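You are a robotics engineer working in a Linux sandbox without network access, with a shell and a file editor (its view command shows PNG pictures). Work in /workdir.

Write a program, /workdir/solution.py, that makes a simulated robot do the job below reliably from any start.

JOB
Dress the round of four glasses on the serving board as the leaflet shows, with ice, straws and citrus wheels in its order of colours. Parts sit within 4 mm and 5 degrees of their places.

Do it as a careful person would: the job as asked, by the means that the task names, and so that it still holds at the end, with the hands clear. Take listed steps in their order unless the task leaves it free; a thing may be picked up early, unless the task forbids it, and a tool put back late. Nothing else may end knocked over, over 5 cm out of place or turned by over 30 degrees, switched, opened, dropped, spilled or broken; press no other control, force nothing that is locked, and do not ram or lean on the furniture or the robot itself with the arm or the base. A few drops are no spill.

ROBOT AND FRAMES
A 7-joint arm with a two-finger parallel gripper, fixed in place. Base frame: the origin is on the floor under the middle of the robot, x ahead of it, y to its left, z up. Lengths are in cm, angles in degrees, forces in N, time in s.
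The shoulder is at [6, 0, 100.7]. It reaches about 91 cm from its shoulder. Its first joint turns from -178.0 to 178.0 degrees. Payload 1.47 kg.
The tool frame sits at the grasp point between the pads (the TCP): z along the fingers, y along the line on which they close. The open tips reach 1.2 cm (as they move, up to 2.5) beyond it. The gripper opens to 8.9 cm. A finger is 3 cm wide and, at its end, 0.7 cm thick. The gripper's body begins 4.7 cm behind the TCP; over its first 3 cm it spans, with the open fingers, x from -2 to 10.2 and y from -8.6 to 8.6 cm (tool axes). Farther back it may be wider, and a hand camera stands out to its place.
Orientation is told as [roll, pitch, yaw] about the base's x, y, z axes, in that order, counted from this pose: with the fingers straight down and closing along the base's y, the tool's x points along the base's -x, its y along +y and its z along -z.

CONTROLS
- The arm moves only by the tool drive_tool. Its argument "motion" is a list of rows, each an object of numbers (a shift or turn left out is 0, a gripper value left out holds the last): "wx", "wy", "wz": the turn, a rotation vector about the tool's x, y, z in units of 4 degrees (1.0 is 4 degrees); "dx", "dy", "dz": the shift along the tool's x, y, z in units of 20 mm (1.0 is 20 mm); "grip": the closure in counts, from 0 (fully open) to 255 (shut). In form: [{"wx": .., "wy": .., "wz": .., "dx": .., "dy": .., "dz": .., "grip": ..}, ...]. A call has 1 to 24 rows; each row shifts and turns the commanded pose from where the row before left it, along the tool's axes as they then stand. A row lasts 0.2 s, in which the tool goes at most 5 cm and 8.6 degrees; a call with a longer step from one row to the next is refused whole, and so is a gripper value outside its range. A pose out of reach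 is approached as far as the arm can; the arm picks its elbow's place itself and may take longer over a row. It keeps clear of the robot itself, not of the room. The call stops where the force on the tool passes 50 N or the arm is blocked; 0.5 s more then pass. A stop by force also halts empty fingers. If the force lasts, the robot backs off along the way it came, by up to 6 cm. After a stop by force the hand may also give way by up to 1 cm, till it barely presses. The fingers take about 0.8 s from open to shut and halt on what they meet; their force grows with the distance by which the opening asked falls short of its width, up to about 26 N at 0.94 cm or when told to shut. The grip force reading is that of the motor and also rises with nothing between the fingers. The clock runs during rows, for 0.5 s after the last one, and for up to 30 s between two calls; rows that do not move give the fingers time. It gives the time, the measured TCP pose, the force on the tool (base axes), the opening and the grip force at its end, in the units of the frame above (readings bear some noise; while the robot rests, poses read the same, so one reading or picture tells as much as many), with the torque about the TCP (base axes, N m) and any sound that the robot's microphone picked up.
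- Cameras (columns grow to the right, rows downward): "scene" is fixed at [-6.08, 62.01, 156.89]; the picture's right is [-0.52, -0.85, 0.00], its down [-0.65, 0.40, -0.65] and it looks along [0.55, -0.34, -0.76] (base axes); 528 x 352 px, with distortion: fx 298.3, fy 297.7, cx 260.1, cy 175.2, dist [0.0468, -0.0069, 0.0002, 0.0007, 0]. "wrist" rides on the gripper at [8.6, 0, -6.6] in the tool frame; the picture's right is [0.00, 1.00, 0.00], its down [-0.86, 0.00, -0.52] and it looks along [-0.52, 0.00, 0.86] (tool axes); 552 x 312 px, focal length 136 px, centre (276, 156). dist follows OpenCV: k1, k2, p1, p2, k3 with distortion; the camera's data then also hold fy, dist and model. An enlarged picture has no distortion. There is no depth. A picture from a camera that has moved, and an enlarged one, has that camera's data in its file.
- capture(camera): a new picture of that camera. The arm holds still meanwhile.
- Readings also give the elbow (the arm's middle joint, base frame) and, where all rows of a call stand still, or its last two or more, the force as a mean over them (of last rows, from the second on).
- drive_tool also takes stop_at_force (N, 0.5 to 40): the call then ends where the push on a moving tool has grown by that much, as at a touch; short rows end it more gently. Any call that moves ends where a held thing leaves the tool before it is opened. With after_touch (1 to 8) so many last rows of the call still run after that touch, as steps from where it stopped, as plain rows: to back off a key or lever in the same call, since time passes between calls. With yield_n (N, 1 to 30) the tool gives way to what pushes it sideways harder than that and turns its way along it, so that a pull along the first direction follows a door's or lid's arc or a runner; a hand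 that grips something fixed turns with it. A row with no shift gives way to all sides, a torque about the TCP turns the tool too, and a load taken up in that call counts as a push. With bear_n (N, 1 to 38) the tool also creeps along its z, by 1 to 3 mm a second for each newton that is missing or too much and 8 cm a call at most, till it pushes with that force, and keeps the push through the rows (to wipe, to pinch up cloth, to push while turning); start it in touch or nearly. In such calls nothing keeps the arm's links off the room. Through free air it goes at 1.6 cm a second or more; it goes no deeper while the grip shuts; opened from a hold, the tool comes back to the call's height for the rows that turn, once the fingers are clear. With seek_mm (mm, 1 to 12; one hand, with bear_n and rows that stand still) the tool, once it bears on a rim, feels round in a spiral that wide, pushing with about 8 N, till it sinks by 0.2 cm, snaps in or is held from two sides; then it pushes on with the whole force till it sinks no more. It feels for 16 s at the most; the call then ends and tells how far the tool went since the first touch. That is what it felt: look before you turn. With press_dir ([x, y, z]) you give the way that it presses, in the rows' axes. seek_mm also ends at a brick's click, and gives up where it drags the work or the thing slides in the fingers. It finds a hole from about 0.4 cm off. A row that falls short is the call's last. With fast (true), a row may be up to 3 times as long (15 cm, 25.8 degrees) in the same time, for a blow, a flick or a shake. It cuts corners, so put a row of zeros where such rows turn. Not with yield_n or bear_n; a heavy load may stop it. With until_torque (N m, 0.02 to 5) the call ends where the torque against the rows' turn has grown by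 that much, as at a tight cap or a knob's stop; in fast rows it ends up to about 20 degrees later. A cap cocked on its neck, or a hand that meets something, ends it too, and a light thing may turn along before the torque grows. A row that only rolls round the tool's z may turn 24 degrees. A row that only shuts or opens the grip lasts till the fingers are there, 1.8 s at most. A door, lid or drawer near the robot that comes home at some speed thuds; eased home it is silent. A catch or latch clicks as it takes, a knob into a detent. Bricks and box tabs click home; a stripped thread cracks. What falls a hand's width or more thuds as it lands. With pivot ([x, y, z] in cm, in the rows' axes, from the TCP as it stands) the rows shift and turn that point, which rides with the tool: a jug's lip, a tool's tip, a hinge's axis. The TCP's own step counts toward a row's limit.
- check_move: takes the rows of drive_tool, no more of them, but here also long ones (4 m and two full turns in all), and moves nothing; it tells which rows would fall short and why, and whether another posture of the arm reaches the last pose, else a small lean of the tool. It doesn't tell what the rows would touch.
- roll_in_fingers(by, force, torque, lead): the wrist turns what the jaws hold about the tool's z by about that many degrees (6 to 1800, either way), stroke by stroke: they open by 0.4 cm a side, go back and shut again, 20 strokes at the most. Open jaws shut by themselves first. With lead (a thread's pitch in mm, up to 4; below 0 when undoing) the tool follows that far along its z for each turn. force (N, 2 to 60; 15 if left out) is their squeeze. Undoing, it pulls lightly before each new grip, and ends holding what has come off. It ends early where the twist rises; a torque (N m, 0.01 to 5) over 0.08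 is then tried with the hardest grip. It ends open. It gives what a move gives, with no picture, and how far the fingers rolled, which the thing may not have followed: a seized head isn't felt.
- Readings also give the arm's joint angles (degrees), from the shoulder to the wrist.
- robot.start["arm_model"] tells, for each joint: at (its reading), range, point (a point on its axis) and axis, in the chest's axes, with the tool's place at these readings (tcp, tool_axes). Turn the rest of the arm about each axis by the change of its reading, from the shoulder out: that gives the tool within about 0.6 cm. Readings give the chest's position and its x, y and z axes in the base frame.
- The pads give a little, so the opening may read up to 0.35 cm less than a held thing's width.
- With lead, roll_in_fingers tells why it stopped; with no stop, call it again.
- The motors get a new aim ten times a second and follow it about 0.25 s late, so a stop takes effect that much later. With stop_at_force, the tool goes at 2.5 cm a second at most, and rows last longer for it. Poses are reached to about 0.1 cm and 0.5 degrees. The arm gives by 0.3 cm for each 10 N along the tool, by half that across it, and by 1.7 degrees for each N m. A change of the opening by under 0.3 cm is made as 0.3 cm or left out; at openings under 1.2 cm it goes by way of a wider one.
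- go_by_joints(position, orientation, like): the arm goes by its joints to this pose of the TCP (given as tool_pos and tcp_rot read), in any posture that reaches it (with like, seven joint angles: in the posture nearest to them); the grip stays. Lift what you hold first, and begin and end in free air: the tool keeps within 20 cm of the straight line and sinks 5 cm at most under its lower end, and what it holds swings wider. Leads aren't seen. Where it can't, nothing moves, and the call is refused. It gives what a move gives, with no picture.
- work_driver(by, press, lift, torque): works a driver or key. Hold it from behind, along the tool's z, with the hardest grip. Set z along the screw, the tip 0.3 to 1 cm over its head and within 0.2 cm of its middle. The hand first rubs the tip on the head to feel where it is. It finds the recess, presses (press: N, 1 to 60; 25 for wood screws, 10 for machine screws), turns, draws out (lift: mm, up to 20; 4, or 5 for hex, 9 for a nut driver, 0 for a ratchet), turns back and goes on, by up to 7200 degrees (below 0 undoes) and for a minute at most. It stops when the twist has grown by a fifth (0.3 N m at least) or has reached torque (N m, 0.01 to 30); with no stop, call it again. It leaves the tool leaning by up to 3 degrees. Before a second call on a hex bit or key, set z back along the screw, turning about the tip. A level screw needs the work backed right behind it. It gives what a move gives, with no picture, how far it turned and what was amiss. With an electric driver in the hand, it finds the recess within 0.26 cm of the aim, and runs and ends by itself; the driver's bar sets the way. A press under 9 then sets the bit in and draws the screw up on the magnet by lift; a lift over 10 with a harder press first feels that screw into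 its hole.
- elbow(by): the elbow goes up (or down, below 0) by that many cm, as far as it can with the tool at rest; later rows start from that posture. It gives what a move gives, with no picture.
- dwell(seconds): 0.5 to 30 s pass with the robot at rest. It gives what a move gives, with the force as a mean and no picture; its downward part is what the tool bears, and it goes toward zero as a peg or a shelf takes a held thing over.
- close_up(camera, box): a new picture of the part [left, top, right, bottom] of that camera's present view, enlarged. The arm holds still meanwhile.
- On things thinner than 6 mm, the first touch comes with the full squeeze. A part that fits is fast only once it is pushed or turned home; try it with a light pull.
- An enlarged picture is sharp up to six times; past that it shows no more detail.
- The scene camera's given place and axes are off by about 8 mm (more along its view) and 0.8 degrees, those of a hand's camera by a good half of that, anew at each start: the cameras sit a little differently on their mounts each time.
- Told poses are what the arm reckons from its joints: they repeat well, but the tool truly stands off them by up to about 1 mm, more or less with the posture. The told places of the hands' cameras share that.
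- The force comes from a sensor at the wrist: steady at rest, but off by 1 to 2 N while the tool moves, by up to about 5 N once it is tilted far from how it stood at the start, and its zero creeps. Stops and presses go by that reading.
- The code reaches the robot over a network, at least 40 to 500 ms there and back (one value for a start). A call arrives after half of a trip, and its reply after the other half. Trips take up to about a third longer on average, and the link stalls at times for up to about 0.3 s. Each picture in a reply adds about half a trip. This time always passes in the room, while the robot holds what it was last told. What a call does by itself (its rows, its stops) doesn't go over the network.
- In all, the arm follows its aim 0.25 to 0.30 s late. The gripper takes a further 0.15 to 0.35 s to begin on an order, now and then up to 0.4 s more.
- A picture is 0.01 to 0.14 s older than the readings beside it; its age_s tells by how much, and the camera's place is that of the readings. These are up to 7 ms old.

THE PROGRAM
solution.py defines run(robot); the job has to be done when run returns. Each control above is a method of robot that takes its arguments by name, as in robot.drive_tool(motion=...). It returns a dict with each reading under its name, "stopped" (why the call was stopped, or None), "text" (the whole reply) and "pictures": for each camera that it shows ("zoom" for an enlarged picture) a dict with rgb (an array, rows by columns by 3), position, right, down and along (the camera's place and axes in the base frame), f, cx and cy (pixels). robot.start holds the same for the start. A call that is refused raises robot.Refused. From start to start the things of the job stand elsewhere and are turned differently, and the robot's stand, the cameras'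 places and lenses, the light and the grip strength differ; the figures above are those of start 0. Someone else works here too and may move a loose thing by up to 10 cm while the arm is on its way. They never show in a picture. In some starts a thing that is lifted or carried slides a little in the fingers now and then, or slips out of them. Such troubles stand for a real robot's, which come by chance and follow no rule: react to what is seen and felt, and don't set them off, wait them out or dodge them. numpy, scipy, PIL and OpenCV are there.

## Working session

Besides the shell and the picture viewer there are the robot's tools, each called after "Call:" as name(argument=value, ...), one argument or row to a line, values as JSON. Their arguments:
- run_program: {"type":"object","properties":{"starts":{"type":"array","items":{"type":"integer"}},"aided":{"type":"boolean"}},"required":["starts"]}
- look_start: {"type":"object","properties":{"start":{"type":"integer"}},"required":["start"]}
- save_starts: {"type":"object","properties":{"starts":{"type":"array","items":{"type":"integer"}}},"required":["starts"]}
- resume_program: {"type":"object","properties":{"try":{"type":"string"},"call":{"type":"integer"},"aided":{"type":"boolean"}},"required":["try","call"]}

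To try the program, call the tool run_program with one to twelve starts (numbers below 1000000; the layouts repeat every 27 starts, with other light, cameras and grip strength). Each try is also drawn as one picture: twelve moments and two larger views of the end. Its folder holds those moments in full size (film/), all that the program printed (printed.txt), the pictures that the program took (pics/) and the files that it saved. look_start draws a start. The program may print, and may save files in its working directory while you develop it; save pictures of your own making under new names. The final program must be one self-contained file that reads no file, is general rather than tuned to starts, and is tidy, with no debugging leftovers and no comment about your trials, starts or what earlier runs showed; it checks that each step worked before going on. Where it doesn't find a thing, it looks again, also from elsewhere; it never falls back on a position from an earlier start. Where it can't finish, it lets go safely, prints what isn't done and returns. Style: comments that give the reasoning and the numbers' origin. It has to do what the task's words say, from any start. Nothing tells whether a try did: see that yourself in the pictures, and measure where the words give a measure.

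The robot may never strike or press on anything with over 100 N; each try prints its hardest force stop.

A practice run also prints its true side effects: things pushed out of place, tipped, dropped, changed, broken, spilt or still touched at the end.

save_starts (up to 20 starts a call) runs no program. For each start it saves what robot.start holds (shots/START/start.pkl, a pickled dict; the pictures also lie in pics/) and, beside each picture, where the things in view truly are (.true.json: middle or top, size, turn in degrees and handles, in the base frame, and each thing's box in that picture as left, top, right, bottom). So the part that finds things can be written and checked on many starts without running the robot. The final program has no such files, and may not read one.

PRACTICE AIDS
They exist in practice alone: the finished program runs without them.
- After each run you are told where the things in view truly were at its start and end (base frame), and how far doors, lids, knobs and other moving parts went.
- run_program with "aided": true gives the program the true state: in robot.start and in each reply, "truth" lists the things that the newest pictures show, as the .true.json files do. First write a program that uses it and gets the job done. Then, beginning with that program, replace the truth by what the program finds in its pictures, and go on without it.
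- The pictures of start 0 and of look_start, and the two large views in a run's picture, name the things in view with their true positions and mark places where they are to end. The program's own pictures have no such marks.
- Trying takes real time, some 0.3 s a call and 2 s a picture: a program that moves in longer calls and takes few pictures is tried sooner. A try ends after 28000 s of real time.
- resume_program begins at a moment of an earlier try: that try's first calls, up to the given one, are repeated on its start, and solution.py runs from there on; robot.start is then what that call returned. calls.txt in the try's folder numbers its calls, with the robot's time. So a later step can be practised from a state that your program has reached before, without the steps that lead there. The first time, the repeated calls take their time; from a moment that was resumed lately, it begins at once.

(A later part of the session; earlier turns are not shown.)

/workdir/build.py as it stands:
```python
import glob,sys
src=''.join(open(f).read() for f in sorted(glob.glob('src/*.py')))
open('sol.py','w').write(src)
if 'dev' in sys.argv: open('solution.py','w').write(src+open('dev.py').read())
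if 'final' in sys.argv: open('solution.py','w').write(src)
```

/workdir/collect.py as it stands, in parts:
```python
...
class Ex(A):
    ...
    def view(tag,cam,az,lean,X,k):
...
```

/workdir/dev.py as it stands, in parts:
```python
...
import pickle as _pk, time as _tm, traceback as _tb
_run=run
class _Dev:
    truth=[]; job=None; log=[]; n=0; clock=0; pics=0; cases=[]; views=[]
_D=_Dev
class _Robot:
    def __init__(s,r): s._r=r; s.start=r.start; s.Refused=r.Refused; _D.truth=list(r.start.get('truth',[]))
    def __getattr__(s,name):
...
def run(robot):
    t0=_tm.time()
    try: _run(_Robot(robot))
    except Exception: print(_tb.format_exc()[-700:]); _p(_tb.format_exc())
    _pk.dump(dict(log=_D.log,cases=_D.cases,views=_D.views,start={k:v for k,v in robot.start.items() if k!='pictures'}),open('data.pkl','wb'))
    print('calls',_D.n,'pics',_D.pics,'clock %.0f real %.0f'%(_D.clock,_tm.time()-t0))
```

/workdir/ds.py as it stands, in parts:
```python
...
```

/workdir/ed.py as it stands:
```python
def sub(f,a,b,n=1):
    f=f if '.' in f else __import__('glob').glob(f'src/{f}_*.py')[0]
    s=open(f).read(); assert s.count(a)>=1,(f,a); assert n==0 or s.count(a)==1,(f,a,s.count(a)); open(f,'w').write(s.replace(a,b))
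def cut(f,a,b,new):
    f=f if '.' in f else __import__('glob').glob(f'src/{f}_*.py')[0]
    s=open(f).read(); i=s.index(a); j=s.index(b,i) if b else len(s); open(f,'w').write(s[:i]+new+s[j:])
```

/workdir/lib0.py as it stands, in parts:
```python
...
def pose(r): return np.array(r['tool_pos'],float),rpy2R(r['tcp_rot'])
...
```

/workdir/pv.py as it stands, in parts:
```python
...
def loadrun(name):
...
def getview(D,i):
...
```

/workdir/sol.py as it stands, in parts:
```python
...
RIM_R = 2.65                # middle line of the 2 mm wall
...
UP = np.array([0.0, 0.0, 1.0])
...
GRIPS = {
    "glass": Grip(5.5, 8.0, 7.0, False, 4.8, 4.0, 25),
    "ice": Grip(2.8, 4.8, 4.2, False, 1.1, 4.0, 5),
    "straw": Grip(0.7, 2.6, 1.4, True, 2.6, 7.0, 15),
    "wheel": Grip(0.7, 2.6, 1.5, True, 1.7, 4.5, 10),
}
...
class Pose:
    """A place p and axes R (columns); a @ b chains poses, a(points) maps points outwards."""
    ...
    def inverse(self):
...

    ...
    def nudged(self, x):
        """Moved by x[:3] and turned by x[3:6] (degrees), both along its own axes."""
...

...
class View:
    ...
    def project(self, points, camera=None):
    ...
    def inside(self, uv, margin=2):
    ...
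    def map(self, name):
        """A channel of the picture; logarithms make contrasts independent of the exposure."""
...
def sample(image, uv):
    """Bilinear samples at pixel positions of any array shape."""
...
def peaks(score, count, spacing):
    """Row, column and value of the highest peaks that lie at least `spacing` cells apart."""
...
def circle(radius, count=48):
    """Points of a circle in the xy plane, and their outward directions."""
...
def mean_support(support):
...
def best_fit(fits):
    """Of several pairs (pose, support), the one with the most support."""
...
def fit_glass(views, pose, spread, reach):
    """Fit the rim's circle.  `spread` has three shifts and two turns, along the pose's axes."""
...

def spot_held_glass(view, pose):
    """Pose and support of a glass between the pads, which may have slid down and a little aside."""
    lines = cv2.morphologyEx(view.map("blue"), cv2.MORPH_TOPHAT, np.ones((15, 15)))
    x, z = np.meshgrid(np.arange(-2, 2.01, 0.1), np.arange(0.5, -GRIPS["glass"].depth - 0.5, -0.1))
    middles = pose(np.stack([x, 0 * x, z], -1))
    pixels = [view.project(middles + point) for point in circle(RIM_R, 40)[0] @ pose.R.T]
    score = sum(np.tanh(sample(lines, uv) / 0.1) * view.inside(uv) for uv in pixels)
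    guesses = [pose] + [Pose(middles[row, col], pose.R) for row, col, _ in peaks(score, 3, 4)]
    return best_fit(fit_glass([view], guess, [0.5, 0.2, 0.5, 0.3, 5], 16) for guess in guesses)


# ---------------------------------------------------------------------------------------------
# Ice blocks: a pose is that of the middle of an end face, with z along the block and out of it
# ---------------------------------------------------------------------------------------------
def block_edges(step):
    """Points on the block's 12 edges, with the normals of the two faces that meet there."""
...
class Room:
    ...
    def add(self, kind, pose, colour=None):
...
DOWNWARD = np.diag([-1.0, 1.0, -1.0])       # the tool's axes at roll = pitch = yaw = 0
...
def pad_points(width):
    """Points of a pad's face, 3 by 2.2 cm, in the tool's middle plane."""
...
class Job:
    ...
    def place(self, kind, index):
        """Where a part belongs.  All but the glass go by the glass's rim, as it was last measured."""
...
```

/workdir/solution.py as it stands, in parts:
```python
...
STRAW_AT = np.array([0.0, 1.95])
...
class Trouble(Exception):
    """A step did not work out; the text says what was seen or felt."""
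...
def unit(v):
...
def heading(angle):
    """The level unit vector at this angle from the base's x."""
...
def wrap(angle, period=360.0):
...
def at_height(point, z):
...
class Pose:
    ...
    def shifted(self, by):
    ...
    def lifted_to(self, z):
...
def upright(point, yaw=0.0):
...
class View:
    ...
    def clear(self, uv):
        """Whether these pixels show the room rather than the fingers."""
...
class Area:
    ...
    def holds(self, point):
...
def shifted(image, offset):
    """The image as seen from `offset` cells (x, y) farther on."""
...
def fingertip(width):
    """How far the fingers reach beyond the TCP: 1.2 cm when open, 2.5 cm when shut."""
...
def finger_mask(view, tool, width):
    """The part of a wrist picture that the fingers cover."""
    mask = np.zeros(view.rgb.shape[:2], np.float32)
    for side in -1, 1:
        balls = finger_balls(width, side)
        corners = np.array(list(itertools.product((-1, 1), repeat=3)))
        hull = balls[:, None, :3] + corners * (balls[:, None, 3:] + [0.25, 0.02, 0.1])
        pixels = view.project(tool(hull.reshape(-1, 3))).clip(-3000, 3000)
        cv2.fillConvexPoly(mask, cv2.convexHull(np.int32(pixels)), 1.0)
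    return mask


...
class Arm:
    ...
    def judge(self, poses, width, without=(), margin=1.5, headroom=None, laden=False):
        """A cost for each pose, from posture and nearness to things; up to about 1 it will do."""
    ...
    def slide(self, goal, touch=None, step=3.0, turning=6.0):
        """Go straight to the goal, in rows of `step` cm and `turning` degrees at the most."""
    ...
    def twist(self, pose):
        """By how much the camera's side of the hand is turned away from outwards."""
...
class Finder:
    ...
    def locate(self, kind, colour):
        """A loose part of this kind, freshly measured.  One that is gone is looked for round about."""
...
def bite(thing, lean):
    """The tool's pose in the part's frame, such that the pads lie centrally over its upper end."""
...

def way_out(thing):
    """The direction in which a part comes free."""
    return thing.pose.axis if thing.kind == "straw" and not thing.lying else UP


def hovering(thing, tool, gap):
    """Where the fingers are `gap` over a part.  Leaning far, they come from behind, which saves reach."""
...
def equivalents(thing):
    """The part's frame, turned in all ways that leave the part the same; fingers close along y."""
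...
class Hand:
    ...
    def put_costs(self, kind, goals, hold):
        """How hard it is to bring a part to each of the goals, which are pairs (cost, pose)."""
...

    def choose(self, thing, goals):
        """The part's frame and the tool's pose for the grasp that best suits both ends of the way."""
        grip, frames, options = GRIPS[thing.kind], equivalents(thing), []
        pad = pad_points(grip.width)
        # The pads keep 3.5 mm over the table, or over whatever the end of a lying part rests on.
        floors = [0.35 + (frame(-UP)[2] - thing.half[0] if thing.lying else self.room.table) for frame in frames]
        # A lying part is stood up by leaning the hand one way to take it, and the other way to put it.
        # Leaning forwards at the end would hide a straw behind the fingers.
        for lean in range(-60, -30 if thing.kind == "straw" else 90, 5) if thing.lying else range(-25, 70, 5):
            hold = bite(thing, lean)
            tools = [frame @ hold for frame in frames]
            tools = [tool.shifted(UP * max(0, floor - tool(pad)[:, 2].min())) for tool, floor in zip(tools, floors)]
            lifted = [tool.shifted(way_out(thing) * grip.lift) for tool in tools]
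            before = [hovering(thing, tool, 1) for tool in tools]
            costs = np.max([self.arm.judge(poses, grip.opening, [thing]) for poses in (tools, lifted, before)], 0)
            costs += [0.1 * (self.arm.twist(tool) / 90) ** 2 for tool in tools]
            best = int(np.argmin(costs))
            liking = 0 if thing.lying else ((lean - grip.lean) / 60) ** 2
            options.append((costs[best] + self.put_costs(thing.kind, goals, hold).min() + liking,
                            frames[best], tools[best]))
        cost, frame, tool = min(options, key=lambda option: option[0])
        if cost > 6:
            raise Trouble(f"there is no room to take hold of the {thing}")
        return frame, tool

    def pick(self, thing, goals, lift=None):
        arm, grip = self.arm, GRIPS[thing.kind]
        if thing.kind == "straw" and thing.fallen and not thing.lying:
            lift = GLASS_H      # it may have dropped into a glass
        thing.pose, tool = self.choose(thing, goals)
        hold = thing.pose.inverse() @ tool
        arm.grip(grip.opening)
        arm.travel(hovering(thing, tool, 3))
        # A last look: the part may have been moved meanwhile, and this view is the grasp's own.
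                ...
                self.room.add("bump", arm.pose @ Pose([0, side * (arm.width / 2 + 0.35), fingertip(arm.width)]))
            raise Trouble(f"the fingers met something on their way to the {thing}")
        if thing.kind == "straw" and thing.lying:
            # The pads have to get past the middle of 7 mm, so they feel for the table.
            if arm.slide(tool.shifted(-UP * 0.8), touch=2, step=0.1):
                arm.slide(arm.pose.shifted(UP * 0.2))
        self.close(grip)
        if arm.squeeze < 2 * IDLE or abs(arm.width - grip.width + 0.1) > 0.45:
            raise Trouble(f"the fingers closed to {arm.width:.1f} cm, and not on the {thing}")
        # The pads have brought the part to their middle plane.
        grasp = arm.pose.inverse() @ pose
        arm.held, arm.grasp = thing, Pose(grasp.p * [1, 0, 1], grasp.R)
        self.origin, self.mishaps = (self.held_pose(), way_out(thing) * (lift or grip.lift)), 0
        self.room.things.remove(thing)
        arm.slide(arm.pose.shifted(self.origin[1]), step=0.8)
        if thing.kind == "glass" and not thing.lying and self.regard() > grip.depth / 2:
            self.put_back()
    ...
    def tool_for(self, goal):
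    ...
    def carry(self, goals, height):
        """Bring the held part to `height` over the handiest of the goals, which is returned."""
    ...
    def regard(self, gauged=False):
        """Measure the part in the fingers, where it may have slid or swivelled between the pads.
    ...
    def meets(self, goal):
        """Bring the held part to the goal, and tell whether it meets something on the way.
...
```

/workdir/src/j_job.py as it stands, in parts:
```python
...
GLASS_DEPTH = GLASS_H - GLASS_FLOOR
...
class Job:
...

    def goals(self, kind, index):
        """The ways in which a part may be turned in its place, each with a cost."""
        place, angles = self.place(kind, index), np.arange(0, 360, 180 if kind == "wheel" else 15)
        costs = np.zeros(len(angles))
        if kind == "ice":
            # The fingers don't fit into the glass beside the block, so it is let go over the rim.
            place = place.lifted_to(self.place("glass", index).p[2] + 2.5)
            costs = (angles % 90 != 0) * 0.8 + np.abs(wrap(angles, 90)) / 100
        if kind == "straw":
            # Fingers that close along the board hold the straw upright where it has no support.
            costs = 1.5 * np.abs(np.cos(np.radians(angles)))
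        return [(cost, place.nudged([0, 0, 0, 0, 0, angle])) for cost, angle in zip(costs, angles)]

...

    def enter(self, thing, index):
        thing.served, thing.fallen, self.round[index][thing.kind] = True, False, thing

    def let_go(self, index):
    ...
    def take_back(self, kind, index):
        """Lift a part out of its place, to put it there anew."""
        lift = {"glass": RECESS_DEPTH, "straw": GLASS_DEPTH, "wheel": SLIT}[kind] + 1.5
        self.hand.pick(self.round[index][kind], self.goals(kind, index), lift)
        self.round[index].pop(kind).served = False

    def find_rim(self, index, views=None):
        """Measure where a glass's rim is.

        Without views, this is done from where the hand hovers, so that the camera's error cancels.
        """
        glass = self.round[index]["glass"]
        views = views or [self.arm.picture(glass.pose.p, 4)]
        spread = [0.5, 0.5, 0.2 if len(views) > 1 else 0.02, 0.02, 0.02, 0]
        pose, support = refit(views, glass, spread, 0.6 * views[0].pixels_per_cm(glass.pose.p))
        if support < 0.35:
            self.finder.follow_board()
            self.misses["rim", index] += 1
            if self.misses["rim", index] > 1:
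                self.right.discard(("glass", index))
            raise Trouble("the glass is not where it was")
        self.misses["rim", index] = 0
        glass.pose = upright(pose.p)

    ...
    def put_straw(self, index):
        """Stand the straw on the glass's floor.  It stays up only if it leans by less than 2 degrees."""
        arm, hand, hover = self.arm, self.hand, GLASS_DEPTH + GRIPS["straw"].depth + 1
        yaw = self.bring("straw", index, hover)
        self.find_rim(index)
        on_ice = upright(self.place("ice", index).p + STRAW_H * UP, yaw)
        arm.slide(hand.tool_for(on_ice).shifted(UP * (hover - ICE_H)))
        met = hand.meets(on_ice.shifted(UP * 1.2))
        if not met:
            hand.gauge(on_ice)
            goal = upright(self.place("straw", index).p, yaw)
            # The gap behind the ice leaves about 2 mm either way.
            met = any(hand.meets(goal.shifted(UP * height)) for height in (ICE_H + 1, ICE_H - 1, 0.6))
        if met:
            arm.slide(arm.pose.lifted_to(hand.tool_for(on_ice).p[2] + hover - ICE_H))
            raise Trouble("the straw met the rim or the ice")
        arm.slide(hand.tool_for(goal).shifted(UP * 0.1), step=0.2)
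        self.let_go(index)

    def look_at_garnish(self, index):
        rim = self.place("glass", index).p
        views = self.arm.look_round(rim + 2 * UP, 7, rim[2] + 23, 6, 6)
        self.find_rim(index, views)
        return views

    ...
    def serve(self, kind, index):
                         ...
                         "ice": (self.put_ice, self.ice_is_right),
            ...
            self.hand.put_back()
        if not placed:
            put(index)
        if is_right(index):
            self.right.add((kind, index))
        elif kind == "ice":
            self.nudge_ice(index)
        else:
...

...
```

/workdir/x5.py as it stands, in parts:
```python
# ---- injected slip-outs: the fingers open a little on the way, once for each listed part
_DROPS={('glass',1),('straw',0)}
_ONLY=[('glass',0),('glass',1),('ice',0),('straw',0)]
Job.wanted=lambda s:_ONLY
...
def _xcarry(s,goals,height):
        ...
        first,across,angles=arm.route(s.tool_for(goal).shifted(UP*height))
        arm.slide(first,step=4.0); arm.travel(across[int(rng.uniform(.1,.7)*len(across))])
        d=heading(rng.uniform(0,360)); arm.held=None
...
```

```bash
cd /workdir && cat > t21.py <<'EOF'
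from pv import *
f=lambda v,n=2:' '.join('%.*f'%(n,x) for x in np.atleast_1d(v))
for s,ns in ((11,(204,205,206)),(7,None),(10,None)):
    D=loadrun(f'031_start{s}')
    if ns is None:
        import re; ns=[int(re.match(r'\[(\d+)',l)[1]) for l in open(f'runs/031_start{s}/log.txt') if 'met something on' in l][:2]
    for e in D['log']:
        if e['n'] in ns:
            R=Rotation.from_euler('xyz',e['tcp_rot'],degrees=True).as_matrix()@DOWNWARD; P=Pose(e['tool_pos'],R)
            lo=P(pad_points(e['grip_width']))[:,2].min()
            print(s,e['n'],f(e['tool_pos']),'z',f(R[:,2]),'low %.2f'%lo,'F',f(e['contact_force'],1),'T',f(e['ft_torque']),(e['stopped'] or '')[:60],len(e['args'].get('motion',[])))
EOF
python t21.py; grep -h "choose green" runs/031_start{7,10}/log.txt | cut -c1-90 | sed -n '2p;3p;16,18p'; python pv.py 031_start11 60 65 031_start13 84 85 031_start7 70 031_start8 68
```

```text
[191 p61 279s]  choose green straw polar 22 68 82 -67 37 cost 1.85
[207 p65 304s]  choose green straw polar 22 68 82 -67 37 cost 2.80
[188 p61 289s]  choose green straw polar 31 64 77 -74 33 cost 2.90
[203 p65 313s]  choose green straw polar 31 64 77 -74 33 cost 3.09
[217 p69 334s]  choose green straw polar 31 64 77 -74 33 cost 3.12Traceback (most recent call last):
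  File "/workdir/t21.py", line 9, in <module>
    R=Rotation.from_euler('xyz',e['tcp_rot'],degrees=True).as_matrix()@DOWNWARD; P=Pose(e['tool_pos'],R)
                                ~^^^^^^^^^^^
KeyError: 'tcp_rot'
```

View /workdir/v/a.png

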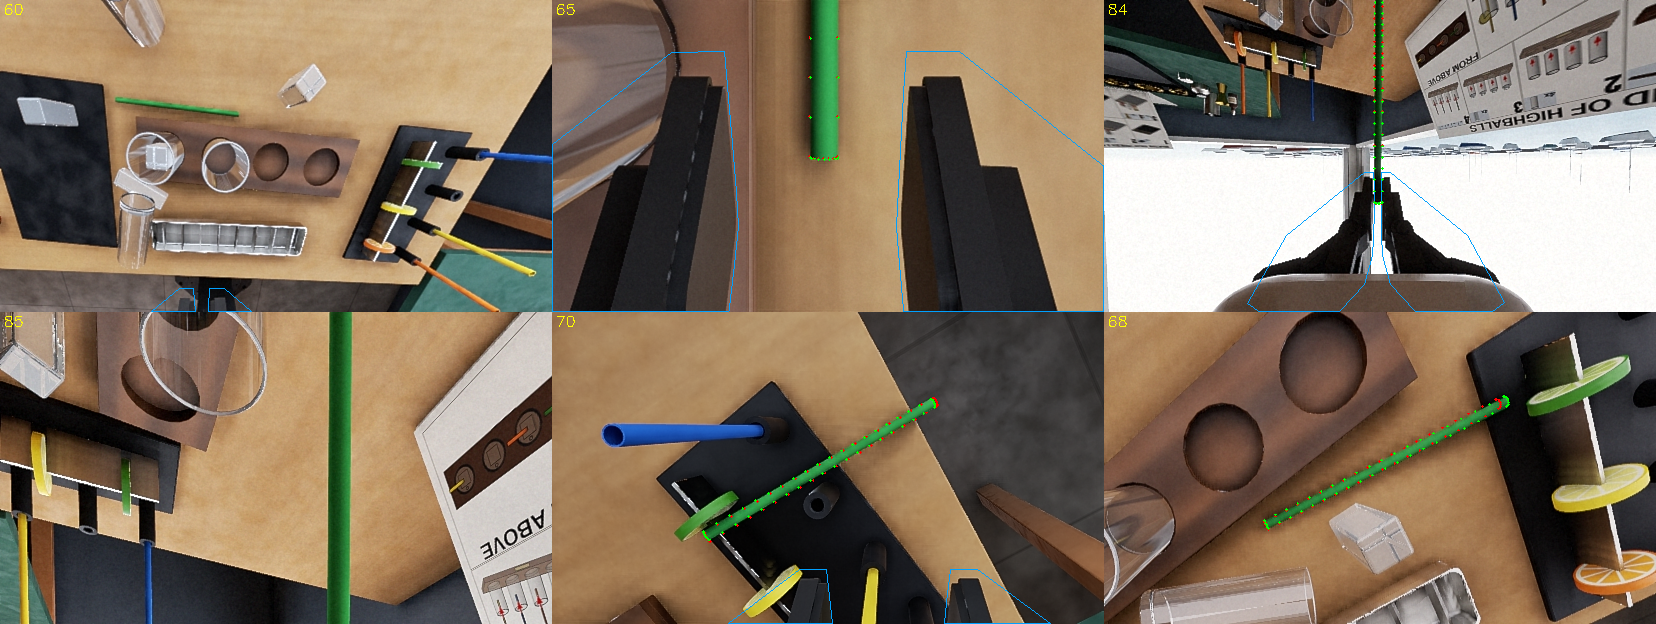

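```bash
cd /workdir && grep -h " choose " runs/02[4-9]*/log.txt runs/030*/log.txt | awk '{k=$5; if($6=="straw"||$6=="wheel")k=$6; c=$NF; n[k]++; if(c>0.5)a[k]++; if(c>1)b[k]++; if(c>1.5)d[k]++; if(c>2.2)e[k]++} END{for(k in n)print k,n[k],a[k]+0,b[k]+0,d[k]+0,e[k]+0}'; grep " choose " runs/02[4-9]*/log.txt runs/030*/log.txt | awk '$NF>1.2' | cut -c1-120 | head -12; echo; sed -n '/== glass 0/,/== glass 1/p' runs/031_start13/log.txt | head -42 | cut -c1-165; grep -B8 -A12 "would not go" runs/031_start8/log.txt | cut -c1-165
```

```text
straw 285 0 0 0 0
wheel 68 2 0 0 0
glass 141 15 12 0 0
ice 106 9 0 0 0
runs/026_start13/log.txt:[145 p54 243s]  choose glass polar 71 86 85 2 40 cost 1.48
runs/026_start13/log.txt:[167 p56 267s]  choose glass polar 71 86 85 2 40 cost 1.48
runs/026_start13/log.txt:[190 p58 293s]  choose glass polar 71 86 85 2 40 cost 1.47
runs/026_start13/log.txt:[211 p60 315s]  choose glass polar 71 86 85 2 40 cost 1.48
runs/026_start13/log.txt:[233 p62 339s]  choose glass polar 71 86 85 2 40 cost 1.47
runs/026_start13/log.txt:[254 p64 363s]  choose glass polar 71 86 85 2 40 cost 1.49
runs/026_start13/log.txt:[274 p66 384s]  choose glass polar 71 86 85 2 40 cost 1.48
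runs/026_start13/log.txt:[295 p68 408s]  choose glass polar 71 86 85 2 40 cost 1.47
runs/026_start13/log.txt:[317 p70 435s]  choose glass polar 71 86 85 2 40 cost 1.48
runs/026_start13/log.txt:[338 p72 459s]  choose glass polar 71 86 85 2 40 cost 1.48
runs/027_start13/log.txt:[146 p54 241s]  choose glass polar 71 86 85 -12 44 cost 1.28
runs/028_start19/log.txt:[125 p45 200s]  choose glass polar 69 86 85 6 45 cost 1.21

[66 p31 107s] == glass 0
[70 p33 112s]    fit glass measure [33, 34] sup 1.00 1.00 mv -0.09 -0.12 0.32 rot -0.1 -0.3 0.0 err 0.11 -0.00 -0.07 tilt 0.4/0
[70 p33 112s]  choose glass polar 69 56 86 51 25 cost 0.00
[73 p34 117s]    fit glass pick [35] sup 1.00 mv -0.07 0.03 -0.01 rot -0.0 -0.0 0.0 err 0.03 -0.02 -0.08 tilt 0.0/0
[78 p35 126s]    fit glass regard [36] sup 0.93 mv -0.02 0.13 -0.01 rot 0.0 -0.2 0.0 err 0.03 0.06 -0.14 tilt 0.2/0
[78 p35 126s]  picked w 5.48 F 27.5
[79 p35 128s] STOP stopped in row 5: the held thing left the tool; the commanded pose is now the measured one
[79 p35 128s] TROUBLE in carry the glass slipped out of the fingers
[81 p35 133s]  ! search_round
[85 p37 138s] LIKE 80 12 0 78 -0 88 10 got 74 12 6 79 -2 88 11
[87 p38 140s]   leads ('glass', None) 0.45 0.40 0.36 0.32 | 0.17 0.16 0.15
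[87 p38 140s] == glass 0
[91 p40 145s]    fit glass measure [40, 41] sup 1.00 0.98 mv -0.06 0.06 0.29 rot 0.1 -0.3 0.0 err 0.11 0.04 -0.10 tilt 0.3/0
[91 p40 145s]  choose glass polar 69 56 86 51 25 cost 0.00
[94 p41 151s]    fit glass pick [42] sup 1.00 mv -0.12 0.04 -0.00 rot -0.0 -0.0 0.0 err -0.01 0.01 -0.10 tilt 0.0/0
[99 p42 160s]    fit glass regard [43] sup 0.98 mv -0.09 0.10 -4.10 rot 0.1 -0.0 -0.0 err 0.02 -0.07 -0.18 tilt 0.1/1
[104 p42 173s] TROUBLE in pick the glass slid too far in the fingers to be carried
[106 p42 177s] == glass 0
[108 p43 179s] LIKE 77 1 0 114 -1 55 9 got 70 1 8 114 -2 56 8
[110 p44 181s]    fit glass measure [44, 45] sup 1.00 1.00 mv 0.04 0.12 0.01 rot 0.0 -0.1 0.0 err -0.01 0.09 -0.07 tilt 0.1/0
[110 p44 181s]  choose glass polar 69 55 86 51 25 cost 0.00
[113 p45 185s]    fit glass pick [46] sup 1.00 mv -0.07 0.02 -0.01 rot -0.0 -0.0 0.0 err -0.02 0.07 -0.08 tilt 0.0/0
[118 p46 194s]    fit glass regard [47] sup 0.90 mv -0.03 0.09 -0.06 rot 0.0 -0.2 0.0 err 0.02 0.01 -0.17 tilt 0.1/0
[118 p46 194s]  picked w 5.48 F 27.6
[121 p46 203s]  carried polar 53 59 93 -98 25
[122 p47 203s]    fit glass regard [48] sup 1.00 mv 0.02 -0.01 -0.18 rot -0.2 0.3 0.0 err -0.01 0.17 -0.20 tilt 0.3/0
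[123 p48 203s]    fit board board_stands [49] sup 0.50 mv 0.04 0.02 0.00 rot 0.0 0.0 -0.3 err 0.02 0.07 -0.14 tilt 0.0/0 yaw -0.6
[126 p48 209s]  lower rest -0.23 F 0.0 -0.1 -1.7 T 0.02 -0.01 0.01
[132 p50 219s]    fit glass glass_is_right [50, 51] sup 1.00 1.00 mv -0.03 -0.08 0.25 rot 0.2 0.5 0.0 err 0.02 0.07 -0.07 tilt 0.3/0
[132 p50 219s]  RIGHT glass 0 -0.07 -0.04 0.02 yaw -44.7 tilt 0.0
[132 p50 219s] == glass 1
[271 p90 435s] == glass 0
[282 p92 457s]    fit glass glass_is_right [92, 93] sup 1.00 0.97 mv 0.05 0.00 0.03 rot 0.0 0.1 0.0 err 0.01 0.06 -0.05 tilt 0.1/0
[282 p92 457s]  RIGHT glass 0 -0.07 -0.02 0.04 yaw -44.7 tilt 0.0
[282 p92 457s] == straw 0
[288 p95 464s]    fit straw measure [95, 96] sup 1.00 1.00 mv -0.79 -0.21 0.16 rot 1.4 -3.8 -0.0 err 0.04 0.01 -0.10 tilt 82.1/98
[288 p95 464s]  choose green straw polar 32 62 80 -15 22 cost 0.91
[292 p96 470s]    fit straw pick [97] sup 1.00 mv -0.00 0.04 -0.00 rot -0.1 0.0 -0.0 err 0.04 0.04 -0.10 tilt 82.1/98
[298 p96 482s]  picked w 0.68 F 3.1
[301 p96 488s]  carried polar 54 60 111 110 -60
[302 p97 488s]    fit straw regard [98] sup 1.00 mv -0.00 0.02 0.00 rot 0.2 1.8 -0.0 err -0.37 0.04 0.00 tilt 2.2/180
[303 p98 488s]    fit glass find_rim [99] sup nan mv 0.00 0.00 0.00 rot 0.0 0.0 0.0 err 0.03 -0.05 -0.05 tilt 0.0/0
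[92 p26 117s]  lower rest 0.99 F 0.1 -0.6 -0.4 T 0.02 0.09 0.05
[95 p26 121s]  lower rest 1.02 F 0.7 -0.3 -2.2 T 0.03 0.08 0.04
[98 p26 124s]  lower rest 1.04 F 0.5 -0.5 -2.0 T 0.05 0.06 0.03
[101 p26 127s]  lower rest 1.01 F 0.5 -0.4 -2.0 T 0.04 0.06 0.04
[104 p26 130s]  lower rest 0.98 F 0.5 -0.3 -1.6 T 0.03 0.06 0.03
[107 p26 134s]  lower rest 0.95 F 0.5 -0.5 -1.5 T 0.12 0.08 0.03
[110 p26 137s]  lower rest 0.83 F 0.3 -0.4 -2.0 T 0.04 0.05 0.04
[113 p26 140s]  lower rest 0.94 F 0.5 -0.4 -2.1 T 0.04 0.05 0.03
[114 p26 141s] TROUBLE in serve the glass would not go into its recess
[115 p26 144s] == glass 0
[116 p26 145s]  carried polar 1 47 93 -86 -25
[117 p27 145s]    fit glass regard [28] sup 0.79 mv -1.53 -0.28 -0.02 rot -0.3 -4.8 -0.0 err -0.64 -0.27 -0.02 tilt 4.9/4
[118 p28 145s]    fit board board_stands [29] sup 0.78 mv -0.02 -0.04 0.00 rot 0.0 0.0 0.1 err -0.02 0.05 -0.10 tilt 0.0/0 yaw -0.3
[120 p28 148s]  lower rest 0.83 F 0.1 -1.0 -0.4 T 0.05 0.08 0.05
[123 p28 152s]  lower rest 1.14 F -0.1 -0.5 0.1 T 0.03 0.08 0.05
[126 p28 155s]  lower rest 0.87 F -0.2 -0.9 -0.1 T 0.04 0.08 0.05
[129 p28 158s]  lower rest 0.77 F 0.3 -0.6 0.2 T 0.05 0.04 0.04
[133 p28 163s]  lower rest 0.37 F 0.2 -0.7 -0.3 T 0.04 0.09 0.06
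[139 p30 170s]    fit glass glass_is_right [30, 31] sup 1.00 1.00 mv -0.37 0.16 -0.31 rot -0.4 -0.1 -0.0 err -0.05 0.03 0.03 tilt 0.6/0
[139 p30 170s]  RIGHT glass 0 -0.15 0.08 0.07 yaw -5.6 tilt 0.0
[139 p30 170s] == glass 1
```

```bash
cd /workdir && sed -n '/== glass 0/,/lower rest 0.99/p' runs/031_start8/log.txt | head -14 | cut -c1-165; python pv.py 031_start8 25 26 28 24
```

```text
[58 p20 74s] == glass 0
[62 p22 80s]    fit glass measure [22, 23] sup 1.00 0.98 mv -0.09 -0.08 0.03 rot -0.0 -7.9 -0.0 err 0.04 -0.01 0.05 tilt 7.9/8
[62 p22 80s]  choose glass polar 40 29 86 4 -19 cost 0.07
[65 p23 82s]    fit glass pick [24] sup 0.93 mv 0.03 0.01 0.00 rot -0.0 0.0 -0.0 err 0.07 0.01 0.05 tilt 7.9/8
[70 p24 91s]    fit glass regard [25] sup 0.80 mv 1.90 0.00 0.03 rot 0.3 -0.6 0.0 err 2.03 0.12 0.17 tilt 8.1/8
[70 p24 91s]  picked w 5.47 F 21.7
[71 p24 93s] LIKE -9 1 0 100 24 86 72 got 12 1 -22 100 25 87 72
[73 p24 97s]  carried polar 4 47 93 -88 -25
[74 p25 97s]    fit glass regard [26] sup 0.65 mv -1.80 -0.00 -0.01 rot -0.8 0.1 0.0 err 0.20 0.01 -0.02 tilt 0.8/1
[75 p26 97s]    fit board board_stands [27] sup 0.84 mv -0.00 -0.06 -0.00 rot 0.0 0.0 0.1 err -0.00 0.03 -0.10 tilt 0.0/0 yaw -0.4
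[77 p26 100s]  lower rest 1.05 F 0.5 -0.1 -2.2 T 0.00 0.07 0.04
[80 p26 104s]  lower rest 1.04 F 0.2 -0.8 -0.7 T -0.01 0.04 0.02
[83 p26 108s]  lower rest 1.00 F 0.2 -1.1 -0.3 T -0.01 0.08 0.03
[86 p26 111s]  lower rest 1.04 F 0.5 0.0 -2.1 T -0.01 0.08 0.05
```

View /workdir/v/a.png

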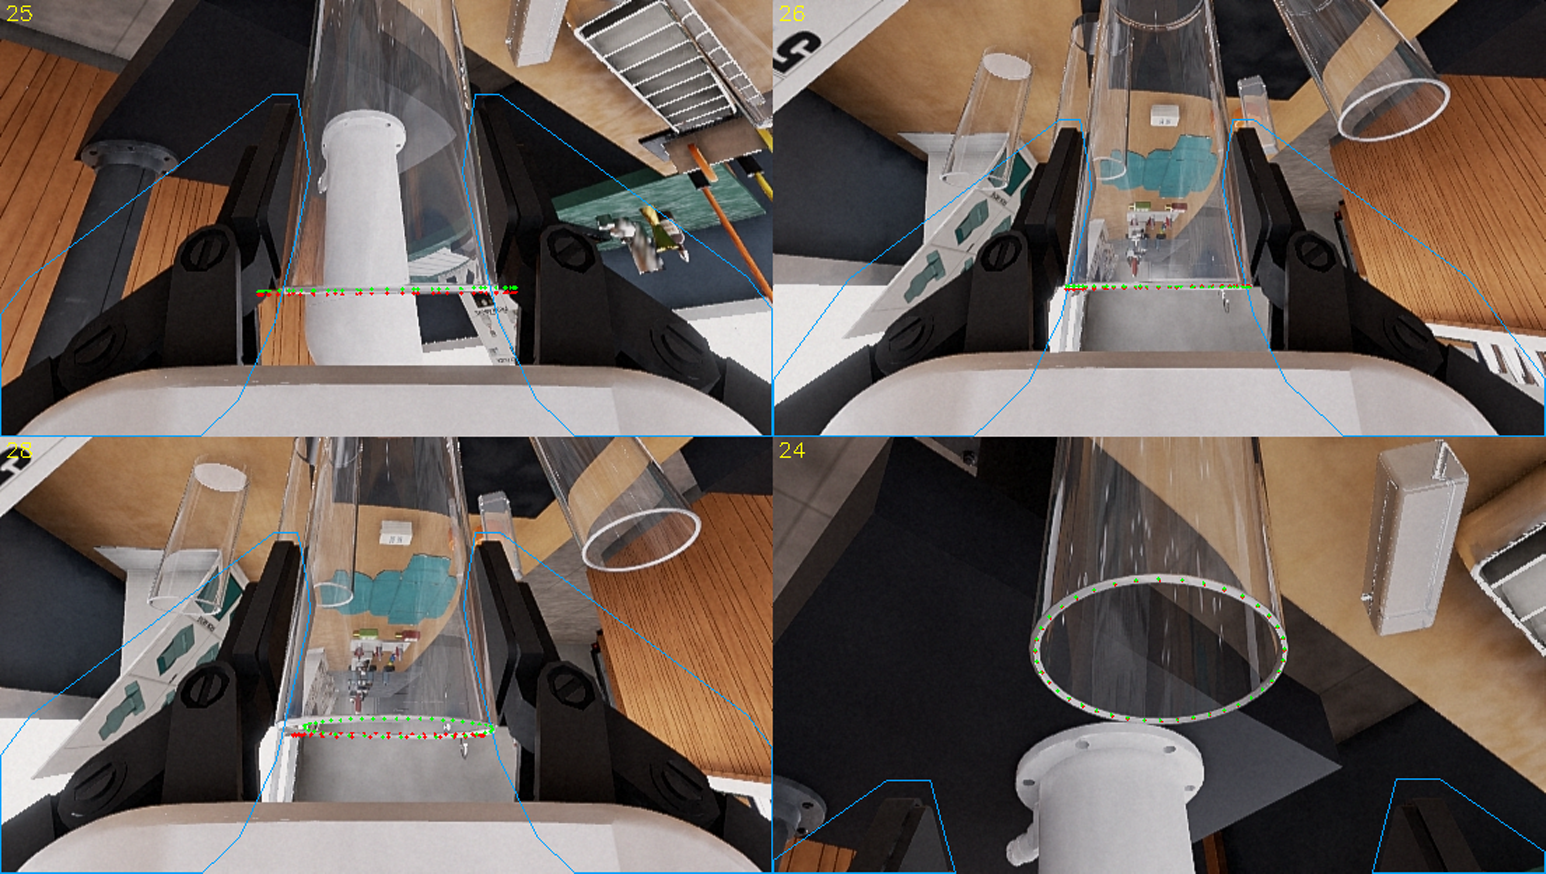

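```bash
cd /workdir && cp sol.py old_sol.py && cat > e2.py <<'EOF'
from ed import *
cut('c','def spot_held_glass',None,'''def spot_held_glass(view, pose):
    """Pose and support of a glass between the pads, where it may have slid down and swivelled.

    It can't move across the pads, which matters where the rim shows edge on and doesn't tell.
    """
    lines = cv2.morphologyEx(view.map("blue"), cv2.MORPH_TOPHAT, np.ones((15, 15)))
    depth, slides = GRIPS["glass"].depth, np.arange(-0.5, GRIPS["glass"].depth + 0.5, 0.1)
    pads = Pose(UP * (depth - 1.1))
    swivelled = [(pose @ pads.inverse()).nudged([0, 0, 0, 0, angle, 0]) @ pads for angle in range(-12, 13)]
    rims = circle(RIM_R, 40)[0] - slides[:, None, None] * UP
    pixels = [view.project(turned(rims)) for turned in swivelled]
    score = np.array([(np.tanh(sample(lines, uv) / 0.1) * view.inside(uv)).sum(1) for uv in pixels])
    guesses = [pose] + [swivelled[row] @ Pose(-UP * slides[col]) for row, col, _ in peaks(score, 3, 4)]
    return best_fit(fit_glass([view], guess, [0.12, 0.2, 0.5, 0.3, 3], 16) for guess in guesses)
''')
EOF
python e2.py && python build.py && cat > t22.py <<'EOF'
from pv import *
import old_sol,sys
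f=lambda v,n=2:' '.join('%.*f'%(n,x) for x in np.atleast_1d(v))
E=[]
for r in sorted(glob.glob('runs/029*')+glob.glob('runs/03[01]*')):
    D=loadrun(r[5:]); seen=set()
    for c in D['cases']:
        if c['ctx']=='regard' and c['kind']=='glass' and c['views'][0] not in seen:
            i=c['views'][0]; seen.add(i); v=getview(D,i); p=Pose(*c['pose']); o=[]
            for fn in old_sol.spot_held_glass,spot_held_glass:
                q,s=fn(v,p); m=q([0,0,-6.75]); t=min([t for t in D['views'][i]['truth'] if 'glass' in t['name']],key=lambda t:np.linalg.norm(t['centre']-m))
                o.append(np.r_[(m-t['centre'])@p.R,q.tilt-t['tilt'],s[0],p.inverse()(q.p)[2]])
            E.append(o)
            if np.abs(np.array(o)[:,[0,2]]).max()>.4 or min(o[0][4],o[1][4])<.5 or abs(o[1][5])>1: print(r[5:],i,'old',f(o[0]),'new',f(o[1]))
E=np.array(E); print(len(E)); print(np.median(E,0).round(2)); print(np.percentile(np.abs(E),90,0).round(2))
EOF
python t22.py
```

```text
029_start2 25 old -0.93 -0.02 0.07 0.47 0.96 0.01 new 0.07 -0.01 0.07 0.40 0.95 0.02
029_start4 46 old -0.04 0.20 -0.02 0.28 0.98 -2.62 new 0.54 0.20 -0.62 12.41 0.52 -3.43
029_start4 47 old -0.00 0.13 0.03 0.36 0.98 -2.51 new 0.60 0.13 -0.57 12.75 0.55 -3.32
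029_start4 48 old -0.08 0.10 0.00 0.38 0.98 -2.67 new 0.54 0.10 -0.55 12.54 0.47 -3.43
029_start4 49 old -0.05 0.17 -0.03 0.37 0.98 -2.66 new 0.57 0.17 -0.58 12.54 0.45 -3.42
029_start4 50 old -0.03 0.17 -0.05 0.35 0.98 -2.69 new 0.58 0.17 -0.62 12.50 0.49 -3.46
029_start4 51 old -0.04 0.16 0.04 0.33 0.98 -2.72 new 0.52 0.16 -0.56 12.01 0.47 -3.51
029_start4 52 old -0.00 0.11 -0.05 0.34 0.98 -2.66 new 0.54 0.12 -0.66 11.94 0.44 -3.46
029_start4 53 old 0.00 0.09 -0.02 0.26 0.98 -2.68 new 0.65 0.09 -0.56 12.66 0.48 -3.43
029_start4 54 old -0.04 0.15 -0.04 0.28 0.98 -2.67 new 0.62 0.15 -0.57 12.70 0.51 -3.41
029_start4 55 old -0.05 0.15 -0.04 0.27 0.98 -2.66 new 0.56 0.15 -0.60 12.41 0.46 -3.42
029_start5 39 old 0.01 -0.12 0.08 -0.65 1.00 -3.82 new 0.04 -0.12 0.09 -0.49 1.00 -3.81
029_start5 40 old 0.04 -0.09 0.00 -0.67 1.00 -3.91 new 0.06 -0.09 0.01 -0.57 1.00 -3.91
029_start5 41 old 0.06 -0.05 0.04 -0.70 1.00 -3.88 new 0.09 -0.05 0.05 -0.48 1.00 -3.86
029_start5 42 old 0.00 -0.04 0.06 -0.74 1.00 -3.91 new 0.03 -0.04 0.07 -0.54 1.00 -3.90
029_start5 43 old 0.06 -0.11 0.08 -0.56 1.00 -3.93 new 0.09 -0.11 0.09 -0.36 1.00 -3.91
029_start5 44 old 0.06 -0.12 0.03 -0.48 1.00 -4.00 new 0.08 -0.12 0.05 -0.31 1.00 -3.99
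029_start5 45 old 0.01 -0.17 -0.00 -0.56 1.00 -3.98 new 0.03 -0.17 0.01 -0.40 1.00 -3.97
029_start5 46 old 0.11 -0.18 0.05 -0.45 1.00 -3.97 new 0.13 -0.18 0.06 -0.29 1.00 -3.96
029_start5 47 old 0.06 -0.17 -0.00 -0.45 1.00 -4.04 new 0.05 -0.17 -0.01 -0.53 1.00 -4.04
029_start5 48 old 0.03 -0.19 0.01 -0.51 1.00 -4.04 new 0.05 -0.19 0.02 -0.38 1.00 -4.03
030_start8 25 old 0.66 0.14 0.06 -0.18 0.77 0.05 new 0.16 0.13 0.05 -0.15 0.75 0.05
030_start9 33 old -0.01 0.12 0.05 -0.89 0.92 -2.04 new -0.03 0.11 0.04 -0.76 0.92 -2.05
031_start13 43 old 0.01 -0.07 -0.18 -0.92 1.00 -4.10 new -0.07 -0.08 -0.21 -0.34 1.00 -4.14
031_start8 25 old 2.04 0.07 -0.02 0.11 0.80 0.03 new 0.13 0.07 -0.03 0.04 0.75 0.01
031_start8 26 old 0.20 0.01 -0.02 -0.21 0.65 -0.01 new 2.06 0.08 -0.08 -0.55 0.48 -0.07
031_start8 28 old -0.60 -0.27 -0.02 0.84 0.79 -0.02 new 0.60 0.05 -0.02 0.32 0.85 -0.02
123
[[ 0.01 -0.    0.    0.2   1.   -0.03]
 [ 0.03 -0.    0.    0.21  1.   -0.03]]
[[0.14 0.16 0.11 0.74 1.   2.68]
 [0.32 0.16 0.2  1.34 1.   3.46]]
```

```bash
cd /workdir && cat > e2.py <<'EOF'
from ed import *
cut('c','def spot_held_glass',None,'''def spot_held_glass(view, pose):
    """Pose and support of a glass between the pads, which may have slid down and a little aside."""
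    lines = cv2.morphologyEx(view.map("blue"), cv2.MORPH_TOPHAT, np.ones((15, 15)))
    x, z = np.meshgrid(np.arange(-2, 2.01, 0.1), np.arange(0.5, -GRIPS["glass"].depth - 0.5, -0.1))
    middles = pose(np.stack([x, 0 * x, z], -1))
    pixels = [view.project(middles + point) for point in circle(RIM_R, 40)[0] @ pose.R.T]
    score = sum(np.tanh(sample(lines, uv) / 0.1) * view.inside(uv) for uv in pixels)
    guesses = [pose] + [Pose(middles[row, col], pose.R) for row, col, _ in peaks(score, 3, 4)]
    fits = [fit_glass([view], guess, [0.12, 0.2, 0.5, 0.3, 5], 16) for guess in guesses]
    # A rim that shows edge on fits at any distance, so a move aside has to earn its place.
    return max(fits, key=lambda fit: mean_support(fit[1]) - 0.2 * abs(pose.inverse()(fit[0].p)[0]))
''')
EOF
python e2.py && python build.py && sed -i 's/ or abs(o\[1\]\[5\])>1//' t22.py && python t22.py
```

```text
029_start2 25 old -0.93 -0.02 0.07 0.47 0.96 0.01 new 0.07 -0.01 0.07 0.40 0.95 0.02
030_start8 25 old 0.66 0.14 0.06 -0.18 0.77 0.05 new 0.16 0.13 0.05 -0.15 0.75 0.05
031_start8 25 old 2.04 0.07 -0.02 0.11 0.80 0.03 new 0.13 0.07 -0.03 0.03 0.75 0.01
031_start8 26 old 0.20 0.01 -0.02 -0.21 0.65 -0.01 new 2.07 0.08 -0.08 -0.52 0.45 -0.07
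031_start8 28 old -0.60 -0.27 -0.02 0.84 0.79 -0.02 new 0.81 0.03 -0.03 0.14 0.81 -0.02
123
[[ 0.01 -0.    0.    0.2   1.   -0.03]
 [ 0.01 -0.   -0.01  0.18  1.   -0.03]]
[[0.14 0.16 0.11 0.74 1.   2.68]
 [0.16 0.16 0.12 0.81 1.   2.68]]
```

```bash
cd /workdir && cat > e2.py <<'EOF'
from ed import *
# ---- hand
cut('i','    def choose(','    def pick(','''    def choose(self, thing, goals):
        """The part's frame and the tool's pose for the grasp that best suits both ends of the way."""
        grip, frames, options = GRIPS[thing.kind], equivalents(thing), []
        pad = pad_points(grip.width)
        for liking, hold in holds(thing):
            tools = [frame @ hold for frame in frames]
            if thing.lying:
                # The pads keep 3.5 mm over whatever the part may rest on.
                floors = [frame(UP * hold.p[2])[2] - thing.half[0] + 0.35 for frame in frames]
                tools = [tool.shifted(UP * max(0, floor - tool(pad)[:, 2].min()))
                         for tool, floor in zip(tools, floors)]
            lifted = [tool.shifted(way_out(thing) * grip.lift) for tool in tools]
            before = [hovering(thing, tool, 1) for tool in tools]
            costs = np.max([self.arm.judge(poses, grip.opening, [thing])
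                            for poses in (tools, lifted, before)], 0)
            costs += [0.1 * (self.arm.twist(tool) / 90) ** 2 for tool in tools]
            best = int(np.argmin(costs))
            if costs[best] < 2.2:
                cost = costs[best] + self.put_costs(thing.kind, goals, hold).min() + liking
                options.append((cost, frames[best], tools[best]))
        cost, frame, tool = min(options, key=lambda option: option[0], default=(np.inf, None, None))
        if cost > 6:
            raise Trouble(f"there is no room to take hold of the {thing}")
        return frame, tool

    def note_obstacle(self):
        """Remember that there is something at the fingertips that the pictures haven't told of."""
        arm = self.arm
        for side in -1, 1:
            self.room.add("bump", arm.pose @ Pose([0, side * (arm.width / 2 + 0.35), fingertip(arm.width)]))

''')
sub('i','def way_out(','''def holds(thing):
    """The ways to hold a part: how much each is disliked, and the tool's pose in the part's frame."""
    if not thing.lying:
        return [(((lean - GRIPS[thing.kind].lean) / 60) ** 2, bite(thing, lean)) for lean in range(-25, 70, 5)]
    # A lying part is stood up by leaning the hand one way to take it, and the other way to put it.
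    if thing.kind != "straw":
        return [(0.0, bite(thing, lean)) for lean in range(-60, 90, 5)]
    # A straw rolls into corners, so it is taken wherever there is room, best with upright fingers.
    return [(back / 20 + (90 - abs(lean)) / 150, bite(thing, lean).shifted(-UP * back))
            for lean in (-75, -60, -45, 70, 80, 90) for back in (0, 2, 4, 6)]


def way_out(''')
sub('i','''            for side in -1, 1:
                self.room.add("bump", arm.pose @ Pose([0, side * (arm.width / 2 + 0.35), fingertip(arm.width)]))
            raise Trouble(f"the fingers met''','''            self.note_obstacle()
            raise Trouble(f"the fingers met''')
sub('i','''            raise Trouble(f"the fingers closed to''','''            if arm.width > grip.width:
                self.note_obstacle()
            raise Trouble(f"the fingers closed to''')
# ---- job
cut('j','    def goals(','    def enter(','''    def goals(self, thing, index):
        """The ways in which a part may be turned in its place, each with a cost."""
        kind, place = thing.kind, self.place(thing.kind, index)
        if kind == "straw" and thing.lying:
            # Any gap beside the ice will do at first.  The fingers close across it, and stop 5 cm short.
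            middle = self.place("ice", index).p / 2 + self.place("glass", index).p / 2
            return [(0.0, upright(at_height(middle + STRAW_AT[1] * heading(side), place.p[2] + 5), side + turned))
                    for side in place.yaw + np.arange(0, 360, 90) for turned in (-90, 90)]
        angles = np.arange(0, 360, 180 if kind == "wheel" else 15)
        costs = np.zeros(len(angles))
        if kind == "ice":
            # The fingers don't fit into the glass beside the block, so it is let go over the rim.
            place = place.lifted_to(self.place("glass", index).p[2] + 2.5)
            costs = (angles % 90 != 0) * 0.8 + np.abs(wrap(angles, 90)) / 100
        if kind == "straw":
            # Fingers that close along the board hold the straw upright where it has no support.
            costs = 1.5 * np.abs(np.cos(np.radians(angles)))
        return [(cost, place.nudged([0, 0, 0, 0, 0, angle])) for cost, angle in zip(costs, angles)]

    def bring(self, index, height):
        """Bring the held part to that height over its place, and measure it there.  Returns its yaw."""
        yaw = self.hand.carry(self.goals(self.arm.held, index), height).yaw
        self.hand.regard()
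        return yaw

''')
for k in 'glass','ice','straw','wheel': sub('j',f'self.bring("{k}", index','self.bring(index',0)
sub('j','''        self.hand.pick(self.round[index][kind], self.goals(kind, index), lift)
''','''        thing = self.round[index][kind]
        self.hand.pick(thing, self.goals(thing, index), lift)
''')
sub('j','''        spread = [0.5, 0.5, 0.2 if''','''        rim = views[0].project(glass.pose(circle(RIM_R)[0]))
        if len(views) == 1 and np.mean(views[0].inside(rim) & views[0].clear(rim)) < 0.25:
            return      # the hand hides it, so the last measurement has to do
        spread = [0.5, 0.5, 0.2 if''')
sub('j','''            if self.misses["rim", index] > 1:
''','''            if self.misses["rim", index] % 3 == 0:
''')
sub('j','''        arm, hand, hover = self.arm, self.hand, GLASS_DEPTH + GRIPS["straw"].depth + 1
''','''        arm, hand, hover = self.arm, self.hand, GLASS_DEPTH + GRIPS["straw"].depth + 1
        if arm.held.lying:
            return self.park_straw(index)
''')
sub('j','''    def look_at_garnish(''','''    def park_straw(self, index):
        """Drop a straw that was picked up lying into a gap beside the ice, to take it anew by its end."""
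        arm, hand, rim = self.arm, self.hand, self.place("glass", index).p
        goal = hand.carry(self.goals(arm.held, index), 11)
        inward = unit((rim - goal.p) * [1, 1, 0])
        # The foot passes the rim well inside it, and comes to the ice 3.8 cm over the goal.
        if not hand.meets(goal.shifted(inward + 5.5 * UP)):
            for offset in 0, -0.2, 0.2:
                arm.slide(hand.tool_for(goal.shifted(offset * inward + 5.5 * UP)))
                if not hand.meets(goal.shifted(offset * inward + 2.8 * UP)):
                    hand.meets(goal)
                    return self.let_go(index)
        arm.slide(arm.pose.lifted_to(hand.tool_for(goal).p[2] + 11))
        raise Trouble("the fallen straw met the rim or the ice")

    def look_at_garnish(''')
sub('j','''        if not placed:
            put(index)
''','''        if not placed:
            if not self.arm.held:
                thing = self.finder.locate(kind, self.colours[kind][index])
                self.hand.pick(thing, self.goals(thing, index))
            put(index)
''')
sub('x5.py',"_DROPS={('glass',1),('straw',0)}","_DROPS={('glass',3),('straw',0)}")
sub('x5.py',"[('glass',0),('glass',1),('ice',0),('straw',0)]","[('glass',0),('glass',1),('glass',2),('glass',3),('ice',0),('straw',0)]\nATTEMPTS=7")
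sub('x5.py',"uniform(.1,.7)","uniform(.05,.6)")
EOF
python e2.py && python build.py dev && cat x5.py >> solution.py && python -c "import solution" && grep -n "self.goals\|self.bring" src/j_job.py
```

```text
64:        yaw = self.hand.carry(self.goals(self.arm.held, index), height).yaw
79:        self.hand.pick(thing, self.goals(thing, index), lift)
106:        yaw = self.bring(index, hover)
109:            yaw = self.bring(index, hover)
132:        yaw = self.bring(index, hover)
187:        yaw = self.bring(index, hover)
206:        goal = hand.carry(self.goals(arm.held, index), 11)
245:        yaw = self.bring(index, 9)
293:                self.hand.pick(thing, self.goals(thing, index))
```

```bash
cd /workdir && cat > e2.py <<'EOF'
from ed import *
sub('dev.py',"_run=run\n","""_run=run
import builtins as _bi
def print(*a,**k):
    if 'file' in k or not str(a[0]).startswith(('Glass ','While')): _bi.print(*a,**k)
    else: _D.troubles+=1
""")
sub('dev.py',"cases=[]; views=[]","cases=[]; views=[]; troubles=0")
sub('dev.py',"'pics',_D.pics,","'troubles',_D.troubles,")
EOF
python e2.py && python build.py dev && cat x5.py >> solution.py && python -c "import solution"
```

```text
(no output)
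```

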